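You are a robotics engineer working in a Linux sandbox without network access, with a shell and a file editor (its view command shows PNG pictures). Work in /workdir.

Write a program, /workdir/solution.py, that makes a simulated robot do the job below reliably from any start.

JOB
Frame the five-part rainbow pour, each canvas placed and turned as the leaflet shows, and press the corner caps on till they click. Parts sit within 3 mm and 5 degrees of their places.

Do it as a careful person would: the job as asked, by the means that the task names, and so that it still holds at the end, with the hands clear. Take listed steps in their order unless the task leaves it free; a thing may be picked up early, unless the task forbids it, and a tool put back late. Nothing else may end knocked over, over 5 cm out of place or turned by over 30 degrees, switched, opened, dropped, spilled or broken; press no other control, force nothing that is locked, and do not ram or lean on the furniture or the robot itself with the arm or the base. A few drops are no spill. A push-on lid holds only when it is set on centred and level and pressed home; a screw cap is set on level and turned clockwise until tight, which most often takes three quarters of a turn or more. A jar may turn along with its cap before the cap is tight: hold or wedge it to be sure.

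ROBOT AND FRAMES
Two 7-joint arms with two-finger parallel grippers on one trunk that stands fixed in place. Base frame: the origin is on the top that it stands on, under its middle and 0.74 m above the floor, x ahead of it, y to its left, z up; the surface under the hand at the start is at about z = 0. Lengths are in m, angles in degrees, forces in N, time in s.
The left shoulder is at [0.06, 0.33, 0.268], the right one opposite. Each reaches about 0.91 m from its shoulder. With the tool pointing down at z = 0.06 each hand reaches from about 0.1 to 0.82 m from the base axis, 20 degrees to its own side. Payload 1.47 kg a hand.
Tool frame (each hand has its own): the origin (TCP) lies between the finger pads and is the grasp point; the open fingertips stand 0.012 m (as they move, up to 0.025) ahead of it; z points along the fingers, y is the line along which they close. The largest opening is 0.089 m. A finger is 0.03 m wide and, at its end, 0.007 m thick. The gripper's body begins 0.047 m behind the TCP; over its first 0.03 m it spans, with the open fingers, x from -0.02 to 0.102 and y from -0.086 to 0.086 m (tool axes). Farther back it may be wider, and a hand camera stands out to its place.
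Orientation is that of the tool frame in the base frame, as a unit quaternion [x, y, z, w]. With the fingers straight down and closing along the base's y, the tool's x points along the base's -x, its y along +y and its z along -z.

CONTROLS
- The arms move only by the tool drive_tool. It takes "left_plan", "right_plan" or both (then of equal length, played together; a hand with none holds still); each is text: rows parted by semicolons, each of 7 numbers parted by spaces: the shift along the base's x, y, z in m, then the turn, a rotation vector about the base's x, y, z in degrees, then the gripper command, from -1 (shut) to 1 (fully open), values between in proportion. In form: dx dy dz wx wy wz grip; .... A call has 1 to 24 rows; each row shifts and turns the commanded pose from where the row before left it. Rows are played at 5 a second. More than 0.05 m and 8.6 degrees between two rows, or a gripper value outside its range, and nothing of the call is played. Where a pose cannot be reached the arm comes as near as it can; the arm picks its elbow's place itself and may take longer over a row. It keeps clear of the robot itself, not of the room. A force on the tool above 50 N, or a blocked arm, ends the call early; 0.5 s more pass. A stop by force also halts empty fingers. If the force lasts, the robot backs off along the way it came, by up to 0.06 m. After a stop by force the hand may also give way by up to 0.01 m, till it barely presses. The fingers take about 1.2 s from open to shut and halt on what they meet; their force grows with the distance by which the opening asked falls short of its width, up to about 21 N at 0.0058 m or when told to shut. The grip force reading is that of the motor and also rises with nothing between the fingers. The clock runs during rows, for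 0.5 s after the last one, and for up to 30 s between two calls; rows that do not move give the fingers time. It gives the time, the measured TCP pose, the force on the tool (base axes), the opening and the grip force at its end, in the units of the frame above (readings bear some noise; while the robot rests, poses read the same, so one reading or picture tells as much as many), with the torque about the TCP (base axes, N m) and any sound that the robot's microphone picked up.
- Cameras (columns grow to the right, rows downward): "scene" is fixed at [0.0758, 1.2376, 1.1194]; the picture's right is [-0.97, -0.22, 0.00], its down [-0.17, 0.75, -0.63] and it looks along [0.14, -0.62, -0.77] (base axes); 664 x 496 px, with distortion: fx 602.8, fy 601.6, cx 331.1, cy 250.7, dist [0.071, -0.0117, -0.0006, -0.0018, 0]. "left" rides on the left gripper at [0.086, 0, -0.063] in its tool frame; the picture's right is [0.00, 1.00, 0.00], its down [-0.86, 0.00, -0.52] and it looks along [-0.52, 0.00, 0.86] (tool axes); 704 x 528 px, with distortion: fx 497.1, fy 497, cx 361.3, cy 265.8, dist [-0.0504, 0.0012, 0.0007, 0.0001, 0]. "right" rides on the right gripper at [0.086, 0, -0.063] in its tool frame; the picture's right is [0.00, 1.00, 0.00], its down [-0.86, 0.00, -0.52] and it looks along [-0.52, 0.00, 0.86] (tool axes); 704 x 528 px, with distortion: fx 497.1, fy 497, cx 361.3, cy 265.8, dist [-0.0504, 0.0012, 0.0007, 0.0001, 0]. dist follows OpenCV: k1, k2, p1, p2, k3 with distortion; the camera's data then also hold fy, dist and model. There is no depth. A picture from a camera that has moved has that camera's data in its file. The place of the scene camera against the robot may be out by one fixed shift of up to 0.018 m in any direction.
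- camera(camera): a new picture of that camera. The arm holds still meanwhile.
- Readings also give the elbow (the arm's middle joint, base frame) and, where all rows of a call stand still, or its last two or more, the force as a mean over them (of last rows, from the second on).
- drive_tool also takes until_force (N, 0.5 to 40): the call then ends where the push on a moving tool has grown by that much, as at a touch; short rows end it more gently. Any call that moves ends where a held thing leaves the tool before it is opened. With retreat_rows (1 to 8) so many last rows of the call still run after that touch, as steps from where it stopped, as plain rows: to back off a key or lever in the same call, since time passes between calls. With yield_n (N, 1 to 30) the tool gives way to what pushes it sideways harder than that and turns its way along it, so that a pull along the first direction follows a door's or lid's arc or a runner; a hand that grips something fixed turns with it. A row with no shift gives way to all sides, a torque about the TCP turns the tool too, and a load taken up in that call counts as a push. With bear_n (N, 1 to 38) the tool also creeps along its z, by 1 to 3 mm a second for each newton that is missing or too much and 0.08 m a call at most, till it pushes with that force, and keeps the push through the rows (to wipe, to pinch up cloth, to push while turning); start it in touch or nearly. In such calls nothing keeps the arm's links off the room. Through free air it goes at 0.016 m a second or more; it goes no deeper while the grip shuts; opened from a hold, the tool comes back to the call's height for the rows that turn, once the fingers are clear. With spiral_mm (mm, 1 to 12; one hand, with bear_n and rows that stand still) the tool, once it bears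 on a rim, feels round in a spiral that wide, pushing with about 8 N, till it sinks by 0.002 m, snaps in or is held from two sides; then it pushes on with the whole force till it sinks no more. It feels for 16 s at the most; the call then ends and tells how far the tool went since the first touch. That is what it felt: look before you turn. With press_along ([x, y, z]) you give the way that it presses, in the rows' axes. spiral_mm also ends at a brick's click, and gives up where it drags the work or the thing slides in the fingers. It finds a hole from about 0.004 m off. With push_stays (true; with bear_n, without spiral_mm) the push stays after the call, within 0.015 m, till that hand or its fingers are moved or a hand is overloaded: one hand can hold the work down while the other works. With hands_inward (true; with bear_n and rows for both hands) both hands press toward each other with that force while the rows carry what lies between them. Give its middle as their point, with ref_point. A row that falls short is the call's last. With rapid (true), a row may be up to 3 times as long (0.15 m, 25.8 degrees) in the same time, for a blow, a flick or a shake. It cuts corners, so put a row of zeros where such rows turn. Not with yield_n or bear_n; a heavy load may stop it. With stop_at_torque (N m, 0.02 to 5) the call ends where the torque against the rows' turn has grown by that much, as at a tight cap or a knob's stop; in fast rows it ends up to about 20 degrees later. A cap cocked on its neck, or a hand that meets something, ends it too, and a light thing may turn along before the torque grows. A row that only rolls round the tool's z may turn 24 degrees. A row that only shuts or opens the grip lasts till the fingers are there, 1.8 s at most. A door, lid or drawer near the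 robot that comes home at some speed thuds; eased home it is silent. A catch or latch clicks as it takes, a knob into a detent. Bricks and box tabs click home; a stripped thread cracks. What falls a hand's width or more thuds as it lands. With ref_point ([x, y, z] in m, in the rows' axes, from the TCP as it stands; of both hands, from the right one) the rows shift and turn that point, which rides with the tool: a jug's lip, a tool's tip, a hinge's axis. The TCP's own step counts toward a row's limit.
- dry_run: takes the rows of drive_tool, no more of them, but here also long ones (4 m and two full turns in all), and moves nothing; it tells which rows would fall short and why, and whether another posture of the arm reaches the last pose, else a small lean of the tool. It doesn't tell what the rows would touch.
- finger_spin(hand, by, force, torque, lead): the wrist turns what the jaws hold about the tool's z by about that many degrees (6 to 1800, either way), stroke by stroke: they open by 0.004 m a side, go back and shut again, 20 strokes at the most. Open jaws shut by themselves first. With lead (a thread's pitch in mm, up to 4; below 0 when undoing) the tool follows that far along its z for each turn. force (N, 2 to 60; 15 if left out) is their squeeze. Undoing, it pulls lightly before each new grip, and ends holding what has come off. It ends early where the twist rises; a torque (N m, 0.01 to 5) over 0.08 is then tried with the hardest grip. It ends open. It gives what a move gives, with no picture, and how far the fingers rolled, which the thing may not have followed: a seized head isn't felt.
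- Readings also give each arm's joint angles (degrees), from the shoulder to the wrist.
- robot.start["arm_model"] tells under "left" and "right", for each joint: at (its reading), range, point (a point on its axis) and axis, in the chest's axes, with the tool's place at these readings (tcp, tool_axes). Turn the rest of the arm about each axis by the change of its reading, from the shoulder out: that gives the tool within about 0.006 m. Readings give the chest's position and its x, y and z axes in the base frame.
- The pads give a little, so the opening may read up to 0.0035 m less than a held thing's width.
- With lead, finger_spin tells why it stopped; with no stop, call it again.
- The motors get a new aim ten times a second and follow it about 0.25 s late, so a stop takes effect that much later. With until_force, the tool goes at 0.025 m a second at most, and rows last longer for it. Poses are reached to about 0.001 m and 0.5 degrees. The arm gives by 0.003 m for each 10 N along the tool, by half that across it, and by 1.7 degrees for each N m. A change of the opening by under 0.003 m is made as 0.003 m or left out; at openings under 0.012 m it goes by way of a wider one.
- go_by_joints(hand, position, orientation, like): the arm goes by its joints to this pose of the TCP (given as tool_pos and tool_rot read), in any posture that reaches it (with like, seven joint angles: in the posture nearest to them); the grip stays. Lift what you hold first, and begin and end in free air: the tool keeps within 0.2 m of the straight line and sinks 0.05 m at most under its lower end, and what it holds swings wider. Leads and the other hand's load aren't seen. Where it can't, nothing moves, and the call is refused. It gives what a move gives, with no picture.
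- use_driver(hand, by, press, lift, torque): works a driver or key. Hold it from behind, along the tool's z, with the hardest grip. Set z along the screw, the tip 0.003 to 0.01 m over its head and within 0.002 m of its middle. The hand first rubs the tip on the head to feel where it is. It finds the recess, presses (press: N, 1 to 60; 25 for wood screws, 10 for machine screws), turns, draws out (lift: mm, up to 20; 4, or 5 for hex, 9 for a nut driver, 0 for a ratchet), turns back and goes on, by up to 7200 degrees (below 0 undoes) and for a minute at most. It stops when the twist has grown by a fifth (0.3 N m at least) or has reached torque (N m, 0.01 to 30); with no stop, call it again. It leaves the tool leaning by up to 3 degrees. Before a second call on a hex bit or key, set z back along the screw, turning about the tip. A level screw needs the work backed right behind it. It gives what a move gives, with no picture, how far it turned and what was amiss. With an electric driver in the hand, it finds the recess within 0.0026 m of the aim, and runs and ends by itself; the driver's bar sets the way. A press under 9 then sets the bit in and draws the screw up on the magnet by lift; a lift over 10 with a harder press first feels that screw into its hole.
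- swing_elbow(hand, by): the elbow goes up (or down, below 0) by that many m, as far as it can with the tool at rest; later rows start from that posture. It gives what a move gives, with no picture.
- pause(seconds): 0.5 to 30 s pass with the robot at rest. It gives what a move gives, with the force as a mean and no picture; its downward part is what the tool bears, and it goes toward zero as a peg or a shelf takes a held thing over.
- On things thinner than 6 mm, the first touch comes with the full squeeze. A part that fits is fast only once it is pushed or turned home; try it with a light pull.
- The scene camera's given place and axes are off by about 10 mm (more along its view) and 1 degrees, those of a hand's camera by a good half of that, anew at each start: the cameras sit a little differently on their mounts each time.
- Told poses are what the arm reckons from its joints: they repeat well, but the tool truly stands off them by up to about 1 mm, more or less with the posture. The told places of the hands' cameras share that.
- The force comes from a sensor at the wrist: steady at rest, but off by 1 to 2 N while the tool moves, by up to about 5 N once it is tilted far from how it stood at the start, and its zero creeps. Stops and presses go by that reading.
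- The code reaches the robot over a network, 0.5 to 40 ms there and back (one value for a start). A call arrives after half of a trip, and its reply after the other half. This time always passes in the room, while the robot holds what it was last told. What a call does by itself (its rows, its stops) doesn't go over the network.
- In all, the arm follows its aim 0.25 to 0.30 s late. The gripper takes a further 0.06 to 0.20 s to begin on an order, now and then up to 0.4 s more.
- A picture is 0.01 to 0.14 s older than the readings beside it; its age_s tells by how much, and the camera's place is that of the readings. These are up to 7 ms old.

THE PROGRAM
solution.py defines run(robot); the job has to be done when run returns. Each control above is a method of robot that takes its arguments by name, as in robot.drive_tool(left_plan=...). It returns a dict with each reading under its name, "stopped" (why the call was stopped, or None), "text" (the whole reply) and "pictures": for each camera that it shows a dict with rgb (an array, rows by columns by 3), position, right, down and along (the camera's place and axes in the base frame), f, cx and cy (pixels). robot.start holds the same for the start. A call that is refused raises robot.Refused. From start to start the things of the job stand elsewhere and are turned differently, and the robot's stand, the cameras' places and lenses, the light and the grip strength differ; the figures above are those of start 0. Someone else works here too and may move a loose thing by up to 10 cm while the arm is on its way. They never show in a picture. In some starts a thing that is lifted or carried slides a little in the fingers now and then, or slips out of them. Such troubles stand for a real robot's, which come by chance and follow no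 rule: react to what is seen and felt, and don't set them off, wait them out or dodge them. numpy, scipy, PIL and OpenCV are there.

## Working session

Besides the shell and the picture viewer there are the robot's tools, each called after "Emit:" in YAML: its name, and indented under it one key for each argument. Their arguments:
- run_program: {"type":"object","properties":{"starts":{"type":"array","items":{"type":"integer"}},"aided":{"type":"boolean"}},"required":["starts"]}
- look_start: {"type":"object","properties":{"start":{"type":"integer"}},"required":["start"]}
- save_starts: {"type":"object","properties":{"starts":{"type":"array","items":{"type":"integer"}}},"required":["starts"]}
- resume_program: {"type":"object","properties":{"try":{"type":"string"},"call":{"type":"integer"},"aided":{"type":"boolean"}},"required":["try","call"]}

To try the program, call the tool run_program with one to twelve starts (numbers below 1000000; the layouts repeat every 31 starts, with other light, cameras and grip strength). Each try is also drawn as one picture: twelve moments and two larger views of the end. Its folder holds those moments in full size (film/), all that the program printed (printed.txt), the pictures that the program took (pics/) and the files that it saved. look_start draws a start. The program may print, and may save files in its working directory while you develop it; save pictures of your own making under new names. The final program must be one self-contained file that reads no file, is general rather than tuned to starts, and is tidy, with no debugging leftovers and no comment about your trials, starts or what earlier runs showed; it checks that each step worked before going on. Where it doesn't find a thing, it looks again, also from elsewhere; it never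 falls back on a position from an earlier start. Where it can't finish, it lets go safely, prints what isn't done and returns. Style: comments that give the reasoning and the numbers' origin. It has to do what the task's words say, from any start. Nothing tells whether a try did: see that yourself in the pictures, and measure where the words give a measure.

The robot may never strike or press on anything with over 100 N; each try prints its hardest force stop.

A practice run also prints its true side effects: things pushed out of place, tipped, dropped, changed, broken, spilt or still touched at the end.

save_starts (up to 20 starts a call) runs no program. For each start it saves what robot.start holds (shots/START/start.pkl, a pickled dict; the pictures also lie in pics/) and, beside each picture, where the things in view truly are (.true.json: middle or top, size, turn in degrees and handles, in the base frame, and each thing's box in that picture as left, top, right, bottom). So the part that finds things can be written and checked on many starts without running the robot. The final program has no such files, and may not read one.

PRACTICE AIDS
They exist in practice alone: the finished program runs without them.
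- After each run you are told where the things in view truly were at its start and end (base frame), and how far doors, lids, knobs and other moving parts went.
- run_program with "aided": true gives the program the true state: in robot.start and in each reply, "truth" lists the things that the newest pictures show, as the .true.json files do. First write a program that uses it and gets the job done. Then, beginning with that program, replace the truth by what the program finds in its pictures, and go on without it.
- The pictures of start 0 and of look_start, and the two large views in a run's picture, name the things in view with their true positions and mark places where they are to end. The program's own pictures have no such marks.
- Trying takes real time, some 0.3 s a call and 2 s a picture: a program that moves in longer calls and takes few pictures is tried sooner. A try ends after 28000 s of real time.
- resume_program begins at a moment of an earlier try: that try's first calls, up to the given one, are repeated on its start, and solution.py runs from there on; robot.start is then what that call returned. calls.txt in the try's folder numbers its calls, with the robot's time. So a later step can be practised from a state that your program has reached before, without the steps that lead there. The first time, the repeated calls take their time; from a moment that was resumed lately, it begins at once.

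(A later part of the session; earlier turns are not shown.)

```bash
cd /workdir && cat src/80_job.py
```

```text
# ---------------------------------------------------------------- fitting the parts

# How high over its seat a part first meets its block or pins, and the turns that leave it alike.
ENTRY = {"canvas": BLOCK_TOP - BOARD_TOP, "long rail": PIN_TOP - BOARD_TOP,
         "short rail": PIN_TOP - BOARD_TOP - RAIL_HEIGHT / 2,
         "cap": PIN_TOP - BOARD_TOP - RAIL_HEIGHT}
# How high over its seat it is let go. A canvas only sinks over its block once it has sprung back
# from the grip; a cap slips on freely till 2 mm are left, and would then slide in the fingers.
RELEASE = {"canvas": ENTRY["canvas"] - MM, "long rail": 0.5 * MM, "short rail": 0.5 * MM,
           "cap": 2.5 * MM}
ALIKE = {"canvas": (0,), "long rail": (0, 180), "short rail": (0, 180), "cap": range(0, 360, 30)}
PROUD = 1.5 * MM  # a cap stands this high till it is pressed
# Circles (x, y, radius) round the arms' columns and the mast in which no hand can stand upright.
CROWDED = np.array([(*BASES[0], 0.165), (*BASES[1], 0.165), (0, 0, 0.125)])
# How far past its entry a part is eased by feel, and where (mm) it is tried while it bears on
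# something. A cap: on a spiral with 1.2 mm between its points and its turns. A rail: to and fro
# across it, which also swings its second hole about the pin that the first has found.
EASED = {"long rail": 0.012, "short rail": 0.014, "cap": 0.0055}
SPIRAL = [0.19 * a * rot(2, a)[0, :2] for a in np.sqrt(12.6 * np.arange(1, 20))]
ZIGZAG = [(along, across) for along in (0, 1.2, -1.2) for across in (1, 2, 0.7, -0.7, -2, -1, 0)]


class Assembly(Handling):
    """Sets parts into their seats on the board."""

    def places(self, part, seat):
        return [self.table.board.pose @ seat.pose @ flat(0, 0, turn * DEG)
                for turn in ALIKE[part.kind]]

    def sight(self, arm, on_board):
        """Measure the held part and the board in one picture, so that the camera's own errors
        drop out, and return the part's place."""
        view, table = arm.look(), self.table
        if not self.check_hold(arm, view):
            raise Setback(f"the {arm.part.name} does not lie in the fingers as it should")
        self.check_board(view)
        place = table.board.pose @ on_board
        if arm.part.kind == "cap":  # by now, little but the pin itself shows of the board
            pin = fit([view], [(PIN_END, ALONE)], place, spread(1, 1))
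            trace("pin", pin.share, (inv(place) @ pin.pose)[:3, 3] / MM, pin.pose[:3, 3] / MM)
            if pin.share > 0.6:
                place = pin.pose
        return place

    def set_in(self, arm, seat, place):
        part, on_board = arm.part, inv(self.table.board.pose) @ place
        self.hover(arm, part, Grasp(0, inv(arm.hold)), place)
        place = self.sight(arm, on_board)
        outward = np.sign(on_board[:2, 1] @ on_board[:2, 3])  # for a rail, along its y
        for along in (0, 0) if part.kind == "cap" else (0, 0, 2, -2):
            arm.drive(raised(place, ENTRY[part.kind] + 0.014) @ inv(arm.hold))  # pin just in sight
            place = entered = self.sight(arm, on_board) @ flat(along * MM, 0)
            if part.kind != "canvas":  # a block's rounded edges take a canvas from 2 mm off
                probes = SPIRAL if part.kind == "cap" else np.multiply(ZIGZAG, (1, outward))
                entered = self.ease(arm, place, probes)
            if entered is not None:
                break
        else:
            raise Setback(f"the {part.name} does not find its way onto the pins")
        arm.feel(raised(entered, RELEASE[part.kind]) @ inv(arm.hold), 6)
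        height = (inv(place) @ arm.pose @ arm.hold)[2, 3]
        trace("down", (inv(place) @ arm.pose @ arm.hold)[:3, 3] / MM)
        if height > RELEASE[part.kind] + 3.5 * MM:
            raise Setback(f"the {part.name} does not go down into its place")
        if part.kind == "long rail":  # set outward against its pins, it leaves the short rails room
            arm.drive(pose(1.6 * MM * outward * place[:3, 1]) @ arm.aim)
        self.let_go(arm, raised(place, PROUD * (part.kind == "cap")))
        view = arm.look()
        seat.part, self.table.seated[part] = part, inv(self.table.board.pose) @ part.pose
        self.check_board(view)
        self.check_seat(seat, [view])

    def ease(self, arm, place, probes):
        """Ease the held part onto its pins; returns the place at which it went on, or None.

        A hole takes its pin from about 0.7 mm off, and the arm misses its aim by nearly as much.
        So the part goes down 2 mm at a time, and whenever it bears on something, it is rubbed
        about under a push of 3 N till it hangs free again.
        """
        kind, tried, at, down = arm.part.kind, 0, place, 2.2 * MM
        free = arm.line_up(raised(place, ENTRY[kind] + 3.5 * MM) @ inv(arm.hold))
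        trace("above", (inv(place) @ arm.pose @ arm.hold)[:2, 3] / MM, yaw_of(inv(place) @ arm.pose @ arm.hold) / DEG)
        while down < EASED[kind]:
            load = arm.weigh(raised(at, ENTRY[kind] - down) @ inv(arm.hold)) - free
            trace("peck", tried, down / MM, (inv(raised(place, ENTRY[kind])) @ arm.pose @ arm.hold)[:3, 3] / MM, load[:3] @ place[:3, :3], load[3:] @ place[:3, 1])
            # Resting, the readings scatter by 0.3 N and 0.03 N m. A pin that the hole's wall leans
            # on bears some load by friction. One end of a rail shows best by its torque: it bears
            # only 1 N before the rail swings in the fingers.
            most = 1 + 0.5 * norm(load[:2])
            if load[2] < most and (kind == "cap" or abs(load[3:] @ place[:3, 1]) < 0.08 * most):
                place = at = pose(0.3 * MM * load[:3] * (1, 1, 0)) @ at  # eased off the wall
                tried, down = 0, down + 2 * MM
            elif tried < len(probes):
                at = place @ flat(*MM * probes[tried])
                tried, down = tried + 1, down + 0.4 * MM * np.clip(3 - load[2], -2, 2)
            else:
                arm.drive(raised(at, ENTRY[kind] + 3.5 * MM) @ inv(arm.hold))
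                return None
        return at

    def check_seat(self, seat, views):
        """Make sure that a part lies in its seat, in case of doubt by more pictures from close by."""
        part, table = seat.part, self.table
        place = part.pose
        for _ in range(2):
            views = views or self.frame_views(carry(place, part.shape.rim(0.1, 0.01)),
                                              0.16 + part.shape.half.max())
            several = len(views) > 1  # a single picture cannot tell height from place
            result = table.measure(part, views, part.leeway(1.2, 2 if several else 0.6, several),
                                   place, blur=0.3 * MM)
            trace("seat", part.name, result.share, np.concatenate(between(place, result.pose)) / spread(1, 1, 1, 1, 1, 1))
            upside_down = part.kind == "canvas" and any(is_reversed(view, place) for view in views)
            part.pose, views = result.pose, None
            if result.share > 0.5 and not upside_down and self.count_in(part, seat):
                return
        seat.part, seat.pressed = None, False
        del table.seated[part]
        table.lose(part)
        raise Setback(f"the {part.name} is not seen to sit in its place")

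    def frame_views(self, points, distance):
        """Pictures from several sides, each camera's place corrected by where it sees the frame."""
        board, views = self.table.board, []
        for view in self.table.look_round(points, distance):
            result = self.table.measure(board, [view], spread(2, 2, 1, yaw=0.3))
            if result.share > 0.45:
                view.tool = board.pose @ inv(result.pose) @ view.tool
                views.append(view)
        if not views:
            self.table.lose(board)
            raise Setback("the board is no longer where it was")
        return views

    def inspect(self, seats):
        """Go over a finished step and the canvases: setting one part in may unsettle another."""
        board = self.table.board
        views = self.frame_views(carry(board.pose, grid(span(0.17, 5), span(0.04, 2), 0.02)), 0.36)
        for seat in seats:
            seat.checked = False
            self.check_seat(seat, views)
            seat.checked = True

    def count_in(self, part, seat):
        """Take a part as seated if no corner of it is more than the task's 3 mm off."""
        table, proud = self.table, PROUD * (part.kind == "cap" and not seat.pressed)
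        corners = box_corners(part.shape.centre, part.shape.half * (UP if part.kind == "cap" else 1))
        for place in self.places(part, seat):
            play = inv(raised(place, proud)) @ part.pose
            if not part.quarters and norm(carry(play, corners) - corners).max() < 3 * MM:
                x, y = np.clip(play[:2, 3], -0.6 * MM, 0.6 * MM)  # all that blocks and pins allow
                seat.part, part.pose = part, place @ flat(x, y, z=proud)
                table.seated[part] = inv(table.board.pose) @ part.pose
                return True
        return False

    def make_room(self, seats):
        """If these seats lie too close to the robot for a hand, or a rail would rub on it, slide
        the frame off by as little as will do, holding it by the middle canvas. Tells whether it did."""
        table, board = self.table, self.table.board
        places = np.array([(board.pose @ seat.pose)[:2, 3] for seat in seats])
        shifts = grid(np.arange(0, 0.24, 0.01), span(0.12, 25), 0)
        apart = norm((shifts[:, None, :2] + places)[:, :, None] - CROWDED[:, :2])
        rims = shifts[:, None] + carry(board.pose, board.shape.rim(0.02, PIN_TOP))
        lack = np.maximum((CROWDED[:, 2] - apart).max((1, 2)), 0.025 - table.room.gaps(rims).min(1))
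        lack = np.maximum(lack, 0) + 0.05 * norm(shifts)
        better = [k for k in np.argsort(lack) if lack[k] < lack[np.argmin(norm(shifts))] - 0.012]
        shift = next((shifts[k] for k in better if table.slides_freely(shifts[k])), None)
        handle = next((part for part in table.seated if part.colour == COLOURS[2]), None)
        if shift is None or handle is None:
            return False
        shallow = [Grasp(cost, raised(tool, 5 * MM)) for cost, tool in grasps(handle)]  # neighbours
        _, arm, grasp, _ = self.best_move(handle, [handle.pose], [pose(shift) @ handle.pose],
                                          ways=shallow)
        if arm is None:
            return False
        trace("== slide", arm.side, shift / MM, grasp.cost)
        arm.grip(GRIPS["canvas"].loose)
        self.hover(arm, handle, grasp, handle.pose)
        self.check_board(arm.look())
        self.close_on(arm, handle, grasp)
        try:
            arm.drive(pose(shift) @ arm.aim, step=0.005, until_force=20)
        finally:
            table.put(board, flat(*(arm.pose - handle.pose @ grasp.tool)[:2, 3]) @ board.pose)
            arm.grip(GRIPS["canvas"].loose)
        arm.withdraw()
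        self.check_board(arm.look())
        return True

    def press(self, seat):
        """Press a cap home with the shut fingertips, harder and harder till it clicks."""
        cap = seat.part
        _, arm, way, _ = self.best_move(cap, [cap.pose], ways=presses(cap))
        if arm is None:
            raise Setback("no arm gets at a cap to press it")
        arm.grip(GRIPS["cap"].loose)
        self.hover(arm, cap, way, cap.pose)
        view = arm.look()
        self.check_board(view)
        seen = self.table.measure(cap, [view], spread(1, 1, 0.5))
        goal = (seen.pose if seen.share > 0.6 else cap.pose) @ way.tool
        arm.grip(0)
        high, clicks = arm.aim, arm.clicks
        arm.drive(raised(goal, 0.01))
        free, force, top = arm.line_up(raised(goal, 4 * MM))[:3], np.zeros(3), goal
        # Push fits take up to 35 N, and the robot stops by itself at 50 N. The arm gives by
        # 0.4 mm a newton along the tool; giving way sideways keeps the push straight.
        for _ in range(20):
            goal = pose((*(0.12 * MM * force[:2]), -min(2.5, 0.4 * (45 - norm(force))) * MM)) @ goal
            force = arm.weigh(goal)[:3] - free
            trace("press", way.cost, (arm.pose - top)[:3, 3] / MM, force)
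            if norm(force) > (15 if arm.clicks > clicks else 42):  # after the click, quite home
                break
        arm.drive(raised(arm.pose, 6 * MM), high)
        if arm.clicks == clicks:
            raise Setback("a cap did not click")
        seat.pressed = True
        self.table.seated[cap] = seat.pose


# ---------------------------------------------------------------- the job

PATIENCE = 20  # steps in a row without progress; a cap that falls on its head takes seven or more


class Job:
    def __init__(self, robot):
        self.room, readings = Room(), dict(robot.start)
        self.arms = [Arm(robot, side, self.room, readings) for side in ("left", "right")]
        self.arms[0].other, self.arms[1].other = self.arms[::-1]
        self.room.widen(np.vstack([arm.balls() for arm in self.arms]))
        self.table = Table(self.arms, self.room)
        self.hands = Assembly(self.table)
        self.steps = leaflet_steps()
        self.surveyed = False

    def open_seats(self):
        """The seats still to be done in the leaflet's earliest unfinished step."""
        steps = ([seat for seat in step if not seat.done] for step in self.steps)
        return next((seats for seats in steps if seats), [])

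    def progress(self):
        return sum(bool(seat.part) + seat.filled + seat.done for step in self.steps for seat in step)

    def survey(self):
        table = self.table
        if self.room.leaflet is None:  # till it is found, the hands stay above its height
            for arm in self.arms:
                arm.drive(raised(arm.aim, max(LEAFLET[2] + 0.07 - arm.aim[2, 3], 0)), step=0.04)
        self.find_board()
        for arm in self.arms:
            if not arm.calibrated:
                table.calibrate(arm)
        table.search(table.parts, reuse=True)
        self.surveyed = True

    def find_board(self):
        board = self.table.board
        if board.pose is None:
            if not self.table.search([board]):
                raise Setback("the board or the leaflet is not to be found")
            # The bare board is the same both ways round: its top is the side toward the leaflet's.
            if not self.table.seated and abs(wrap(yaw_of(inv(self.room.leaflet) @ board.pose))) > np.pi / 2:
                self.table.put(board, board.pose @ flat(0, 0, np.pi))

    def advance(self):
        """Do the next thing that the state of the table calls for."""
        table, hands = self.table, self.hands
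        hands.begin_step()
        for arm in self.arms:
            self.free_hand(arm)
        if not self.surveyed:
            self.survey()
        self.find_board()
        seats = [seat for seat in self.open_seats() if not seat.filled]
        parts = [p for p in table.parts if p not in table.seated and p.name in [s.name for s in seats]]
        capped = [seat for seat in seats if seat.part]
        lost = [part for part in parts if part.pose is None]
        if not seats:
            hands.inspect(list(dict.fromkeys(self.steps[0] + self.open_seats())))
        elif lost:
            self.find(lost[0], seats)
        elif capped:
            hands.press(capped[0])
        else:  # what has fallen may lie in the way of the rest, so it goes first
            fallen = [part for part in parts if part.quarters or part.pose[2, 3] != 0]
            if fallen or not hands.make_room(seats):
                self.bring(fallen or parts, seats)

    def find(self, part, seats):
        around = self.table.board.pose if part.last_seen is None else part.last_seen
        if not self.table.search([part], around[:2, 3]):
            part.last_seen = around  # the next search reckons with its lying any way up
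            raise Setback(f"a {part.name} is not to be found")
        for seat in seats:  # it may have fallen into place
            if seat.name == part.name and not seat.part:
                self.hands.count_in(part, seat)

    def bring(self, parts, seats):
        """Take the handiest of these parts to its seat, or a step on its way there."""
        hands = self.hands
        for part in parts:
            if part.quarters:
                return hands.turn_up(part)
        pairs = [(part, seat) for part in parts for seat in seats if part.name == seat.name]
        moves = [hands.best_move(part, [part.pose], hands.places(part, seat)) for part, seat in pairs]
        (cost, arm, grasp, places), (part, seat) = min(zip(moves, pairs), key=lambda m: m[0][0])
        if cost > 3:
            take = hands.best_move(part, [part.pose])
            give = hands.best_move(part, hands.places(part, seat))
            trace("relay?", cost, take[0], give[0])
            if give[1] is None:
                raise Setback(f"no arm gets at the place of the {part.name}")
            if cost > min(take[0], 5) + give[0] + 3:  # worth laying it down and taking it anew
                return hands.shift(part, [give[2]], give[1])
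        trace("==", part.name, arm.side, cost, grasp.cost)
        hands.pick(arm, part, grasp)
        return hands.set_in(arm, seat, places[1])

    def free_hand(self, arm):
        """After a setback: lift the hand clear, and lay down what it still holds."""
        if arm.part and not arm.holds:
            arm.part.last_seen, arm.part = arm.pose, None
        if not arm.part and arm.opening < arm.width - MM:
            arm.grip(arm.width + 0.01)
        if arm.pose[2, 3] < 0.085:
            arm.drive(raised(arm.aim, 0.1 - arm.aim[2, 3]))
        if arm.part:
            place = self.hands.free_place(arm.part, [(arm, [Grasp(0, inv(arm.hold))])])
            self.hands.lay_down(arm, place)

    def finish(self):
        for arm in self.arms:
            try:
                self.free_hand(arm)
                arm.travel(arm.rest(ASIDE))
            except (Setback, arm.robot.Refused) as setback:
                print("While clearing the hands:", setback)
        left = [seat.name for step in self.steps for seat in step if not seat.done]
        print("Not done: " + ", ".join(left) if left else "The frame is finished.")


def run(robot):
    job = Job(robot)
    best, tries = 0, 0
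    while job.open_seats() and tries < PATIENCE:
        try:
            job.advance()
        except Exception as setback:  # also a refused call, or a picture that allows no fit
            print("Setback:", setback)
            job.hands.note_setback()
        progress = job.progress()
        best, tries = max(best, progress), 0 if progress > best else tries + 1
    job.finish()
```

```bash
cd /workdir && cat src/60_table.py
```

```text
# ---------------------------------------------------------------- knowing the table

HEADINGS = np.arange(0, 360, 30) * DEG
ALONE = np.eye(4)
CLOSE = spread(0.7, 0.7, 0.7)  # by which one picture may differ from the mean of several


class Table:
    """Where everything lies, found and kept up to date with the two hands' cameras."""

    def __init__(self, arms, room):
        self.arms, self.room = arms, room
        self.board, self.tape = Part("board"), Part("tape")
        self.parts = [Part("canvas", colour) for colour in COLOURS] + [
            Part(kind) for kind in ["long rail"] * 2 + ["short rail"] * 2 + ["cap"] * 4]
        self.seated = {}  # each part that sits on the board, and its pose in the board's frame
        self.views = []  # of the latest search
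        self.top = np.vstack([BASES, (0, 0)])  # places that are known to be on the table

    def known(self, but=()):
        but = [*but, *(self.seated if self.board.pose is None else ())]
        return [p for p in [self.board, self.tape] + self.parts
                if p.pose is not None and p not in but]

    def frame(self):
        """The board and what sits on it, as one rigid group."""
        return [(self.board.shape, ALONE)] + [(p.shape, on) for p, on in self.seated.items()]

    def put(self, part, place):
        part.pose = place
        corners = carry(place, part.shape.rim(1, 0))[:, :2]
        self.top = cv2.convexHull(np.vstack([self.top, corners]).astype(np.float32))[:, 0]
        if part is not self.tape:
            self.room.widen(corners)
        if part is self.board:
            for seated, on in self.seated.items():
                seated.pose = place @ on

    def lose(self, part):
        if part.pose is not None:
            part.last_seen, part.pose = part.pose, None

    def hiders(self, views, but):
        return [(p.shape, p.pose) for p in self.known(but)] + [
            (view.arm.part.shape, view.tool @ view.arm.hold) for view in views if view.arm.part]

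    def measure(self, part, views, leeway, start=None, **options):
        """Fit a part's outline; for the board, also that of all that sits on it, with its play."""
        whole = part is self.board
        if whole and self.seated:
            options["blur"] = 0.4 * MM
        hiders = self.hiders(views, [part, *(self.seated if whole else ())])
        return fit(views, self.frame() if whole else [(part.shape, ALONE)],
                   part.pose if start is None else start, leeway, hiders, **options)

    def look_at(self, points, distance, arms=None, headings=HEADINGS, **options):
        """A picture of some points, by the arm that gets there best; None if neither does."""
        offers = [(arm.viewpoint(points, distance, headings, **options), arm)
                  for arm in arms or self.arms if not arm.part]
        offers = [(offer[0] + norm(np.mean(points, 0) - arm.chain.shoulder), arm, *offer[1:])
                  for offer, arm in offers if offer]
        for _, arm, posture, tool in sorted(offers, key=first):
            try:
                arm.travel(posture, tool)
            except Setback as setback:
                print("A viewpoint is left out:", setback)
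                continue
            if arm.planner(OPEN).slack(posture[None], CARRY_HEIGHT)[0] > 0:
                arm.grip(OPEN)  # wide open, the fingers hide least
            return arm.look()
        return None

    def look_round(self, points, distance):
        """Pictures of some points from above and from two unlike sides, as far as the arms get."""
        views = [self.look_at(points, distance)]
        for _ in range(2):
            used = np.array([yaw_of(view.tool) for view in views[1:] if view])
            headings = [h for h in HEADINGS if np.all(np.abs(wrap(used - h)) > 80 * DEG)]
            views.append(self.look_at(points, distance, headings=headings, tilts=(0, 8)))
        return [view for view in views if view]

    # ---- finding

    def board_pattern(self):
        """The board's pattern, less what the seated parts hide, and with their own colours."""
        groups = []
        for bits, points in pattern(self.board):
            for part, on in self.seated.items():
                gap = box_gap(carry(inv(on), points), part.shape.centre, part.shape.half)
                points = points[gap > (0.012 if bits == DARK else 0.002)]
            if len(points):
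                groups.append((bits, points))
        own = [(pattern(p)[0][0], carry(on, pattern(p)[0][1])) for p, on in self.seated.items()]
        if not own:
            return groups
        anything = functools.reduce(lambda a, b: a | b, [bits for bits, _ in own], DARK)
        return [(anything, pattern(self.board)[0][1])] + groups + own

    def covered(self, view, bits):
        """Mask of the pixels in which the leaflet or a known thing with one of these colours stands."""
        solids = [carry(p.pose, piece) for p in self.known() if colours(p) & bits
                  for piece in p.shape.pieces[int(p is self.board and not bits & DARK):]]
        if self.room.leaflet is not None:
            solids.append(carry(self.room.leaflet, LEAFLET_CORNERS * (1, 0.85, 1)))
        return view.cover(solids, 3) & view.shown

    def novel(self, view, part):
        """The picture's classes for finding a part that may lie on or against known things."""
        bit = pattern(part)[0][0]
        return (view.classes | HIDDEN * self.covered(view, DARK)  # on the board, black doesn't show
                | np.where(self.covered(view, bit), PLAIN, NEW * (view.classes & bit > 0)))

    def take_in(self, view, wanted):
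        """Find the wanted parts in a picture. Returns places of their colours that are left over."""
        leftover = []
        for name in dict.fromkeys(part.name for part in wanted):
            alike = [part for part in wanted if part.name == name and part.pose is None]
            while alike:
                part = alike.pop()
                if part.strayed:
                    leftover += [(part, np.median(points, 0)) for points, _ in patches(
                        view, self.novel(view, part), NEW, LEAST_AREA[part.kind] / 3)]
                    break
                classes = np.where(self.covered(view, ANY), PLAIN, view.classes)
                groups = self.board_pattern() if part is self.board else pattern(part)
                places, others = spot(view, classes, part, groups)
                if part.last_seen is not None:  # the board: it may only have been nudged
                    places.append(part.last_seen)
                if not any(self.accept(part, view, place) for place in places):
                    if part is not self.tape:
                        leftover += [(part, p) for p in others + [p[:3, 3] for p in places]]
                    break
        return leftover

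    def accept(self, part, view, place):
        """Take a find if the picture shows nearly all of it and its outline lies on edges."""
        if view.sees(carry(place, part.shape.rim(0.01, 0.01))).mean() < 0.8:
            return False
        result = self.measure(part, [view], part.leeway(4, 1 if view.arm.calibrated else 6), place)
        if result.share < 0.7 or self.reach(result.pose[:3, 3]) > 0.9:  # false finds show about 0.5
            return False
        self.put(part, level(result.pose))
        return True

    def examine(self, part, near):
        """Find how a strayed part lies near a place: it may have tipped, or lie on something."""
        size = part.shape.half.max() + 0.02
        views = self.look_round(near + grid(span(0.8 * size, 3), span(0.8 * size, 3), 0),
                                0.13 + 1.5 * size)
        pictures = [(view, self.novel(view, part)) for view in views]
        found = [points for view, classes in pictures
                 for points, _ in patches(view, classes, NEW, LEAST_AREA[part.kind] / 6)
                 if norm(points - near).min() < size + 0.02]
        if len(views) < 2 or not found:
            return
        part.tip(0)
        groups = [(NEW, pattern(part)[0][1])] + pattern(part)
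        place, share = match(pictures, groups, guesses_in(np.vstack(found)), lifted=True)
        trace("match", part.name, place[:3, 3] / MM, tilt_of(place) / DEG, share)
        if share[0] < 0.25:
            return
        share, quarters, place = self.attitude(part, views, place)
        trace("examined", share, quarters, place[:3, 3] / MM, yaw_of(place) / DEG, tilt_of(place) / DEG)
        part.tip(quarters)
        foot = carry(place, part.shape.rim(1, 0))[:, 2]
        if foot.max() < 4 * MM:  # it lies on the table itself
            place = level(self.measure(part, views, part.leeway(2, 1), level(place), blur=0.6 * MM).pose)
        if share > 0.55 and foot.min() > -5 * MM:
            self.put(part, place)

    def attitude(self, part, views, rough):
        """Share, quarter turns and pose of the best fit in all views, from a rough pose."""
        def tried(quarters, start):
            part.tip(quarters)
            for mm in (4, 2):  # from unlike postures, the pictures disagree by about 1 mm
                start = self.measure(part, views, part.leeway(mm, mm, True), start, blur=0.6 * MM).pose
            shares = [self.measure(part, [view], CLOSE, start).share for view in views]
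            return np.mean([s for s in shares if s > 0] or 0), quarters, start

        fits = [tried(quarters, rough @ flat(0, 0, heading * DEG))
                for quarters, heading in ATTITUDES[part.kind]]
        share, quarters, place = max(fits, key=first)
        if part.kind == "cap" and quarters % 2 == 0:  # its outline is much the same either way up
            bore = [fit([view], [(BORE, ALONE)], fits[1][2], CLOSE).share for view in views]
            share, quarters, place = fits[int(np.median(bore) > 0.62)]  # glints show 0.4 at most
        part.tip(quarters)
        for jolt in np.random.default_rng(0).normal(size=(16, 6)) * 2 * part.leeway(2, 3, True):
            if share < 0.75:  # it may lie more aslant than its colours told
                share, _, place = max((share, quarters, place), tried(quarters, place @ nudge(jolt)),
                                      key=first)
        return share, quarters, place

    def search(self, wanted, around=(0.38, 0.1), reuse=False):
        """Look over the table, outward from a place, till the leaflet and these parts are found.

        Patches of a wanted colour are looked at first. A second round looks from closer by and
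        from other sides.
        """
        def missing():
            return self.room.leaflet is None or any(p.pose is None for p in wanted)

        earlier, self.views = self.views if reuse else [], []
        for distance, headings in ((0.52, HEADINGS), (0.36, HEADINGS + 15 * DEG)):
            unseen = grid(np.arange(-0.06, 0.85, 0.04), span(1.08, 55), 0.01)
            unseen, leads, followed = unseen[self.reach(unseen) < 0.8], [], [np.full(3, 9.0)]
            while missing():
                unseen = unseen[self.room.gaps(unseen, unknown=False) > 0.01]
                leads = [(part, p) for part, p in leads if part.pose is None
                         and self.may_lie(part, p) and norm(np.array(followed) - p).min() > 0.05]
                if earlier:
                    view = earlier.pop(0)
                elif leads:
                    part, place = leads.pop(np.argmin([norm(p[:2] - around) for _, p in leads]))
                    followed.append(place)
                    if part.strayed:
                        self.examine(part, place)
                        continue
                    size = min(part.shape.half.max(), 0.1) + 0.01
                    view = self.look_at(place + grid(span(size, 3), span(size, 3), 0),
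                                        distance * (0.6 + 4 * size), headings=headings)
                elif len(unseen):
                    worth = np.exp(-norm(unseen[:, :2] - around) / 0.15)
                    close = norm(unseen[:, None] - unseen) < 0.28 * distance
                    chosen = close[np.argmax(close @ worth)]
                    view = self.look_at(unseen[chosen], distance, headings=headings)
                    unseen = unseen[~chosen]
                else:
                    break
                if view:
                    self.views.append(view)
                    if self.room.leaflet is None:
                        self.room.set_leaflet(spot_leaflet(view))
                    leads += self.take_in(view, [self.tape] + wanted)
                    inner = cv2.erode(view.shown.astype(np.uint8), np.ones((41, 41), np.uint8))
                    steep = unit(view.camera[:3, 3] - unseen)[:, 2] > 0.6
                    unseen = unseen[~(steep & (view.lookup(inner, view.pixels(unseen)) > 0))]
        return not missing()

    def may_lie(self, part, point):
        """Whether a place is within reach and, unless the part has strayed, clear of all others."""
        return (self.reach(point) < 0.82 and point[0] > -0.08 and self.room.gaps(point, unknown=False) > 0
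                and (part.strayed or self.gaps(point[None])[0] > 0.005))

    def reach(self, points):
        return np.minimum(*(arm.distance(points) for arm in self.arms))

    def gaps(self, points, but=()):
        """Distance of points from the known parts, on the level."""
        gaps = [box_gap(carry(inv(p.pose), points)[:, :2], p.shape.centre[:2], p.shape.half[:2])
                for p in self.known(but)]
        return np.min(gaps + [np.ones(len(points))], 0)

    def has_room(self, part, place):
        """Whether a part can be laid at a place, with 30 mm round it for the fingers."""
        rim, board = carry(place, part.shape.rim(0.015, 0.01)), self.board
        if board.pose is None:  # it was pushed or moved: most likely by little, at most by 0.1 m
            if box_gap(carry(inv(board.last_seen), rim), 0, board.shape.half).min() < 0.11:
                return False
        return (self.gaps(rim, [part]).min() > 0.03 and self.room.gaps(rim).min() > 0.04
                and self.on_top(rim))

    def over_board(self, points):
        board = self.board
        place = board.last_seen if board.pose is None else board.pose
        return box_gap(carry(inv(place), points)[:, :2], 0, board.shape.half[:2]) < 0.005

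    def on_top(self, points):
        return all(cv2.pointPolygonTest(self.top, (float(x), float(y)), True) > -0.02
                   for x, y, _ in points)

    def slides_freely(self, shift):
        """Whether the board keeps a finger's room from other parts along a shift, and 8 mm from
        the robot and the leaflet, or as much as it has now."""
        rim = carry(self.board.pose, self.board.shape.rim(0.01, 0.005))
        rims = np.linspace(rim, rim + shift, 2 + int(norm(shift) / 0.01))
        gaps = np.array([(self.gaps(rim, [self.board, *self.seated]).min(), self.room.gaps(rim).min())
                         for rim in rims])
        return np.all(gaps >= np.minimum(gaps[0], (0.016, 0.008))) and self.on_top(rims[-1])

    def ways_out(self, part):
        """Shifts that free a hemmed-in part and run it into nothing, the most freeing first."""
        points = np.vstack([carry(p.pose, p.shape.skin) for p in self.known([part])])
        points, offers = points[points[:, 2] > part.pose[2, 3] + 5 * MM], []
        for shift in 0.035 * rot(2, HEADINGS + yaw_of(part.pose))[:, :, 0]:
            places = [pose(share * shift) @ part.pose for share in np.linspace(0, 1, 8)]
            rims = [carry(place, part.shape.rim(0.015, 0.01)) for place in places]
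            gaps = [min(box_gap(carry(inv(place), points)[:, :2], 0, part.shape.half[:2]).min(),
                        self.room.gaps(rim).min() / 3) for place, rim in zip(places, rims)]
            if min(gaps) > min(gaps[0], 0) - MM and self.on_top(rims[-1]):
                offers.append((gaps[-1] - gaps[0], shift))
        return [shift for gain, shift in sorted(offers, key=lambda o: -o[0]) if gain > 3 * MM]

    def calibrate(self, arm):
        """Find how the camera sits on the hand, by seeing the board from several sides.

        The mount may be off by 15 mm and a degree, and the pins leave 0.5 mm of play. Its turn
        about the line of sight hardly shows here; that is read off the parts in the fingers.
        """
        blocks = carry(self.board.pose, grid(np.arange(-2, 3) * PITCH, 0, BLOCK_TOP))
        middle = blocks[np.argmin(np.abs(arm.distance(blocks) - 0.36) + 0.3 * norm(blocks - blocks[2]))]
        away = np.arctan2(*(middle - arm.chain.shoulder)[1::-1])
        views = [self.look_at(middle + grid(span(0.02, 2), span(0.02, 2), 0), distance, [arm],
                              away + DEG * (turn + span(30, 5)), tilts=tilts)
                 for distance, turn, tilts in ((0.36, -100, (15, 0, 31)), (0.18, -110, (0, 15)),
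                                               (0.2, 0, (0, 15, 31)), (0.18, 110, (0, 15)),
                                               (0.32, 90, (15, 0, 31)))]
        views = [view for view in views if view]
        if len(views) < 3:
            raise Setback(f"the {arm.side} camera cannot see the board from enough sides")
        for scale in (1, 1, 0.5):
            result = self.measure(self.board, views, scale * spread(5, 5, yaw=1),
                                  mount_leeway=scale * spread(4, 4, 8, 0.5, 0.5))
            arm.mount = arm.mount @ result.mount
            self.put(self.board, result.pose)
        if result.share < 0.68:
            arm.mount = MOUNT
            self.lose(self.board)
            raise Setback(f"the {arm.side} camera's pictures of the board do not agree")
        arm.calibrated = True
        self.views += views
```

```bash
cd /workdir && cat src/70_handling.py
```

```text
# ---------------------------------------------------------------- picking up and carrying

# How each kind is held: the width between the pads; the opening to come down and to let go with,
# which fits the 16 mm between a canvas and a rail; the opening to hold with; the height of the
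# tips over the part's foot; the headings; the most lean; and places along the part with what each
# one costs. A rail that is held off its middle, or with a corner of the pads, is apt to swing.
# A canvas gives, and springs back slowly. It gets half the full squeeze; with less, the jaws hunt.
Grip = collections.namedtuple("Grip", "width loose tight tips headings lean offsets")
GRIPS = {
    "canvas": Grip(0.040, 0.057, 0.036, 0.003, (90, -90), 36, {0: 0, 0.02: 0.5}),
    "long rail": Grip(0.018, 0.022, 0, 0.007, (0, 180), 12, {0: 0, 0.02: 1.5, 0.04: 8}),
    "short rail": Grip(0.018, 0.022, 0, 0.007, (0, 180), 24, {0: 0, 0.025: 0.4, 0.05: 1.2}),
    "cap": Grip(0.016, 0.026, 0, 0.003, range(0, 360, 30), 45, {0: 0}),
}
# Close to the robot or the leaflet, or to get into a gap, the tool leans about the line along which
# it closes. Close to other parts, its tips stay higher. Both cost something.
LEANS = {0: 0, 12: 0.9, 24: 2.5, 36: 4.5, 45: 7}
SHALLOW = {0: 0, 5 * MM: 8, 8 * MM: 16}
Grasp = collections.namedtuple("Grasp", "cost tool")  # tool: its pose in the part's frame
# The share of its outline that has to lie on edges. A rail that is 10 mm off still shows 0.6.
SURE = {"canvas": 0.55, "long rail": 0.72, "short rail": 0.72, "cap": 0.5}


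def both_ways(costs):
    return [(s * value, cost) for value, cost in costs.items() for s in ((1, -1) if value else (1,))]


def on_corner(lean, opening):
    """A leaning tool's pose, from the low corner of its tips; without a lean, from their middle."""
    return (pose(turn=rot(1, lean * DEG) @ FINGERS_DOWN)
            @ pose((0.015 * np.sign(lean), 0, -fingertip(opening))))


def grasps(part):
    """The ways to hold a part, the cheapest first."""
    grip, found = GRIPS[part.kind], []
    headings = range(0, 360, 90) if part.kind == "cap" and not part.round else grip.headings
    leans = {lean: cost * 36 / min(grip.lean, 36) for lean, cost in LEANS.items() if lean <= grip.lean}
    ways = list(itertools.product(headings, both_ways(grip.offsets), both_ways(leans)))
    if part.kind == "cap":  # one that lies against something is taken with the pads' edges
        ways += [(heading, (offset, 3 if part.round or heading in headings else 7), (0, 0))
                 for heading in range(0, 360, 10) for offset in span(0.011, 2)]
    for (heading, (offset, a), (lean, b)), (shallow, c) in itertools.product(ways, SHALLOW.items()):
        corner = np.sign(lean) * 0.015 * (1 - abs(lean) / 45)  # from the middle of their touch
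        found.append(Grasp(a + b + c, flat(0, 0, heading * DEG, grip.tips + shallow)
                           @ flat(offset + corner, 0) @ on_corner(lean, grip.width)))
    return sorted(found, key=lambda grasp: grasp.cost)


def grip_on(part):
    grip = GRIPS[part.kind]
    return grip._replace(loose=0.025) if part.quarters else grip


def turning(part, sense):
    """Grasps for turning a tipped part about its x, and the pose to let it go in: on its edge, past
    its tipping point at 42 to 48 degrees, and turned as far as the fingers stay over the table.

    A rail is held by its top. A cap is held with one corner of the tips, which start out leaning
    the other way.
    """
    upright = on_corner(0, GRIPS[part.kind].width)
    if part.kind == "cap":
        turn, lean = 62 * DEG, pose(part.shape.centre, rot(0, -sense * 45 * DEG))
        ways = [Grasp(0, lean @ flat(0, -sense * 0.01, heading * DEG, -4.5 * MM) @ upright)
                for heading in (90, -90)]
    else:
        turn = 52 * DEG
        ways = [Grasp(cost, flat(offset, 0, heading * DEG, 0.012) @ upright) for heading in (0, 180)
                for offset, cost in both_ways({0: 0, 0.02: 3})]
    return ways, pose(part.shape.half[1] * np.sin(turn) * UP, rot(0, sense * turn))


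def presses(part):
    """The ways to set the shut tips on a part. Pushed on its rim, a cap cocks and jams; so flat
    tips cover its whole top, and leaning ones bear on its middle with their low edge."""
    ways = [(0.3 * abs(shift) / 0.005, 0, shift) for shift in span(0.005, 3)]
    ways += [(3 + cost, lean, 0) for lean, cost in both_ways(LEANS) if 0 < abs(lean) < 45]
    return sorted((Grasp(cost, flat(0, 0, heading, 2 * part.shape.half[2]) @ flat(shift, 0)
                         @ on_corner(lean, 0))
                   for cost, lean, shift in ways for heading in HEADINGS), key=lambda way: way.cost)


class Handling:
    """Takes parts from where they lie to where they are wanted."""

    def __init__(self, table):
        self.table, self.arms = table, table.arms
        self.costs = {}  # of strokes, kept while nothing moves
        self.latest, self.failed = None, []  # strokes as (arm, tool pose)

    def begin_step(self):
        self.costs, self.latest = {}, None

    def note_setback(self):
        """A stroke that failed costs more from now on, so that others get their turn. If there
        was none to be made, the postures that were shunned get another chance."""
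        if self.latest:
            self.failed.append(self.latest)
        else:
            for arm in self.arms:
                arm.refused.clear()

    def hand_gap(self, part, tool):
        """How far the hand, loosely open round a part, keeps off all other parts."""
        points = [carry(p.pose, p.shape.skin) for p in self.table.known([part])
                  if norm(p.pose[:2, 3] - tool[:2, 3]) < p.shape.half.max() + 0.15]
        points, hand = carry(inv(tool), np.vstack(points + [UP])), LINK_BALLS[-1]
        gaps = [box_gap(points, c, half) for c, half, _ in fingers(grip_on(part).loose).boxes]
        return min(np.min(gaps), (norm(points[:, None] - hand[:, :3]) - hand[:, 3]).min())

    def stroke(self, arm, part, grasp, place):
        """Posture and cost for an arm to hold a part so at a place; None if it cannot."""
        tool = place @ grasp.tool
        among = part.pose @ grasp.tool if part in self.table.seated else tool  # these move as one
        if arm.distance(tool[:3, 3]) > 0.87 or self.hand_gap(part, among) < 1.5 * MM:
            return None
        planner = arm.planner(grip_on(part).loose, part.shape, inv(grasp.tool), other_rests=AWAY)
        return planner.stroke(tool)

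    def cost(self, arm, part, grasp, place):
        key = (arm.side, part.kind, part.quarters, *np.round(place @ grasp.tool, 3).ravel())
        if key not in self.costs:
            stroke = self.stroke(arm, part, grasp, place)
            stretch = arm.distance(place[:3, 3]) - 0.5  # stretched, it is soft
            fails = sum(by is arm and np.all(norm(between(tool, place @ grasp.tool)) < (0.015, 0.15))
                        for by, tool in self.failed)
            self.costs[key] = stroke[1] + 3 * max(stretch, 0) + fails ** 2 / 2 if stroke else np.inf
        return self.costs[key]

    def best_move(self, part, *stations, ways=None):
        """The cheapest (cost, arm, grasp, places) that serves one of each station's places."""
        best = (np.inf, None, None, None)
        for grasp, arm in itertools.product(ways or grasps(part), self.arms):
            cost, places = grasp.cost, []
            for station in stations:
                if cost >= best[0] - 0.3:
                    break
                costs = [self.cost(arm, part, grasp, place) for place in station]
                cost, places = cost + min(costs), places + [station[np.argmin(costs)]]
            else:
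                best = min(best, (cost, arm, grasp, places), key=first)
        return best

    def hover(self, arm, part, grasp, place):
        stroke = self.stroke(arm, part, grasp, place)
        if stroke is None:
            raise Setback(f"the {arm.side} arm cannot get at the {part.name}")
        self.latest = arm, place @ grasp.tool
        small = arm.part and part.kind == "cap"  # on the frame, it could roll into a gap
        arm.travel(stroke[0], over(place @ grasp.tool), self.table.over_board if small else None)

    def remeasure(self, part, view):
        """Measure a lying part anew; if it is not where it was, it counts as lost."""
        lifted = part.pose[2, 3] != 0
        result = self.table.measure(part, [view], part.leeway(2.5, 1.5 if lifted else 0.5, lifted))
        if result.share < SURE[part.kind]:
            self.table.lose(part)
            raise Setback(f"the {part.name} is no longer where it was")
        self.table.put(part, result.pose if lifted else level(result.pose))

    def close_on(self, arm, part, grasp):
        goal = part.pose @ grasp.tool
        arm.drive(raised(goal, 0.025))
        if arm.feel(goal, 6):
            self.table.lose(self.table.board if part in self.table.seated else part)
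            raise Setback(f"the fingers met something on their way down to the {part.name}")
        arm.grip(GRIPS[part.kind].tight)

    def pick(self, arm, part, grasp):
        grip = grip_on(part)
        if part.kind == "long rail":  # from over its middle, the camera sees neither end
            ends = carry(part.pose, grid((-PIN_X, PIN_X), 0, 0.01))
            end = ends[np.argmin(np.abs(arm.distance(ends) - HANDY))]
            heading = yaw_of(part.pose @ grasp.tool)
            view = self.table.look_at(end + grid(span(0.012, 2), span(0.012, 2), 0), 0.17, [arm],
                                      heading + DEG * span(40, 5))
            if view:
                self.remeasure(part, view)
        if arm.opening > grip.loose:
            arm.grip(grip.loose)
        self.hover(arm, part, grasp, part.pose)
        arm.grip(grip.loose)
        self.remeasure(part, arm.look())
        self.close_on(arm, part, grasp)
        if not arm.holds or abs(arm.width - grip.width) > 4.5 * MM:
            self.table.lose(part)
            raise Setback(f"the fingers did not close on the {part.name}")
        # The jaws centre the part and turn it square; along them it stays where it lay.
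        shift, turn = between(inv(grasp.tool), inv(arm.pose) @ part.pose)
        arm.part, arm.hold = part, inv(grasp.tool)
        arm.hold = pose(arm.hold[:3, 3] + shift * (1, 0, 1), rot(1, turn[1]) @ arm.hold[:3, :3])
        self.table.lose(part)
        arm.withdraw()

    def free_place(self, part, holders):
        """The nearest free place where each (arm, grasps) holds the part with ease and with room."""
        near = (part.last_seen if part.pose is None else part.pose)[:3, 3]
        spots = grid(np.arange(0.15, 0.7, 0.025), span(0.7, 57), 0)
        reach = np.array([arm.distance(spots) for arm, _ in holders])
        spots = spots[np.argsort(0.15 * norm(spots - near) + np.abs(reach - HANDY).max(0))]
        places = (flat(x, y, yaw) for x, y, _ in spots for yaw in np.arange(8) * 45 * DEG)
        best = np.inf, None
        for count, place in enumerate(p for p in places if self.table.has_room(part, p)):
            cost = sum(min(120 * max(0.045 - self.hand_gap(part, place @ grasp.tool), 0)
                           + self.cost(arm, part, grasp, place) for grasp in ways)
                       for arm, ways in holders)
            best = min(best, (cost, place), key=first)
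            if best[0] < 0.02 * count or count > 1500:  # the longer it takes, the less choosy
                break
        if best[1] is None:
            raise Setback(f"there is no free place for the {part.name}")
        return best[1]

    def lay_down(self, arm, place, aside=0.0):
        part = arm.part
        self.hover(arm, part, Grasp(0, inv(arm.hold)), place)
        self.check_hold(arm, arm.look())
        arm.drive(raised(place, 0.02) @ inv(arm.hold))
        arm.feel(raised(place, -1.5 * MM) @ inv(arm.hold), 3)
        self.let_go(arm, level(arm.pose @ arm.hold), aside)

    def let_go(self, arm, place, aside=0.0):
        """Open and withdraw. From a part on its edge, the fingers go off the way its top falls."""
        part, arm.part = arm.part, None
        self.table.put(part, place)
        arm.grip(grip_on(part).loose)
        if aside:
            way = 0.3 * UP - unit(arm.aim[:3, 2] * (1, 1, 0))
            arm.drive(pose(aside * way) @ arm.aim, step=0.003)
        arm.withdraw()

    def turn_up(self, part):
        """Tip a fallen part by a quarter turn toward upright. Then it has to be examined anew."""
        places = [part.pose @ flat(0, 0, heading) for heading in (HEADINGS if part.round else [0])]
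        offers = []
        for sense in {2: (-1, 1), 3: (1,)}.get(part.quarters, (-1,)):
            ways, on_edge = turning(part, sense)
            offers.append((*self.best_move(part, places, ways=ways), on_edge))
        _, arm, grasp, places, on_edge = min(offers, key=first)
        if arm is None:  # too hemmed in for that
            return self.shift(part, [way for way in ways if way.cost == 0])
        part.pose = places[0]
        place = self.free_place(part, [(arm, [Grasp(0, on_edge @ grasp.tool)])])
        trace("== turn", part.name, part.quarters, arm.side, place[:2, 3])
        self.pick(arm, part, grasp)
        self.lay_down(arm, place @ on_edge, aside=0 if part.kind == "cap" else 0.02)
        return self.table.lose(part)

    def shift(self, part, ways, taker=None):
        """Lay a part down in the open, where it can be taken anew in one of these ways."""
        _, arm, grasp, _ = self.best_move(part, [part.pose])
        if arm is None:
            return self.drag(part)
        place = self.free_place(part, [(arm, [grasp]), (taker or arm, ways)])
        trace("== relay", part.name, arm.side, (taker or arm).side, place[:2, 3], grasp.cost)
        self.pick(arm, part, grasp)
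        return self.lay_down(arm, place)

    def drag(self, part):
        """Draw a part that no grasp gets at away from its neighbours, the shut tips on its top."""
        for shift in self.table.ways_out(part):
            _, arm, way, _ = self.best_move(part, [part.pose], [pose(shift) @ part.pose],
                                            ways=presses(part))
            if arm:
                break
        else:
            raise Setback(f"no arm gets at the {part.name}")
        trace("== drag", part.name, arm.side, shift / MM, way.cost)
        arm.grip(0)
        self.hover(arm, part, way, part.pose)
        goal = part.pose @ way.tool
        self.table.lose(part)
        arm.drive(raised(goal, 0.012))
        if arm.feel(raised(goal, -4 * MM), 3):
            arm.play([pose(shift) @ arm.aim], 0.004, bear_n=5, press_along=[0, 0, -1])
            arm.aim = arm.pose
        arm.withdraw()

    def check_hold(self, arm, view):
        """Measure how the part sits in the fingers, and tell whether it is seen there at all.

        It can only slide and swing between the pads, and most likely it has done neither. They
        hold it square; so if it looks askew, it is the camera that is turned.
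        """
        pads, part = pose((0, 0, 0.018)), arm.part
        shape = canvas_shape(arm.width) if part.kind == "canvas" else part.shape
        things = [(shape, inv(pads) @ arm.hold)]
        measure = functools.partial(fit, [view], things,
                                    mount_leeway=spread(yaw=0.35 * (part.kind != "cap")))
        result = measure(view.tool @ pads, spread(0.7, 0.4, 0.5, 0.1, 0.25, 0.08))
        trace("hold", result.share, np.concatenate(between(pads, inv(view.tool) @ result.pose)) / spread(1, 1, 1, 1, 1, 1))
        if result.share < 0.85:
            slid = max((measure(view.tool @ raised(pads, down * MM), spread(3, 0.4, 2, 0.1, 4, 0.08))
                        for down in (-4, 0, 4, 8, 12)), key=lambda other: other.share)
            trace("slid", slid.share, np.concatenate(between(pads, inv(view.tool) @ slid.pose)) / spread(1, 1, 1, 1, 1, 1))
            if slid.share > result.share + 0.15:
                result = slid
        if result.share < SURE[part.kind] - 0.08:  # the fingers shade some of its edges
            return False
        arm.hold, arm.mount = inv(view.tool) @ result.pose @ things[0][1], arm.mount @ result.mount
        return True

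    def check_board(self, view):
        """Measure the board with all that sits on it, and then alone: the parts have some play."""
        table, board = self.table, self.table.board
        result = table.measure(board, [view], spread(2, 2, 0.5, yaw=0.4), level(board.pose))
        trace("board", result.share, np.concatenate(between(board.pose, result.pose))[[0, 1, 2, 5]] / (MM, MM, MM, DEG))
        if result.share < 0.6:  # it may have been pushed
            pushed = table.measure(board, [view], spread(7, 7, 0.5, yaw=2), level(board.pose))
            trace("pushed", pushed.share)
            result = pushed if pushed.share > 0.72 else result
        if result.share < 0.45:
            table.lose(board)
            raise Setback("the board is no longer where it was")
        alone = fit([view], [(board.shape, ALONE)], result.pose, spread(0.8, 0.8, 0.3, yaw=0.15),
                    table.hiders([view], [board]))
        trace("alone", alone.share, np.concatenate(between(result.pose, alone.pose))[[0, 1, 2, 5]] / (MM, MM, MM, DEG), alone.pose[:3, 3] / MM, yaw_of(alone.pose) / DEG)
        table.put(board, alone.pose if alone.share > 0.6 else result.pose)
```

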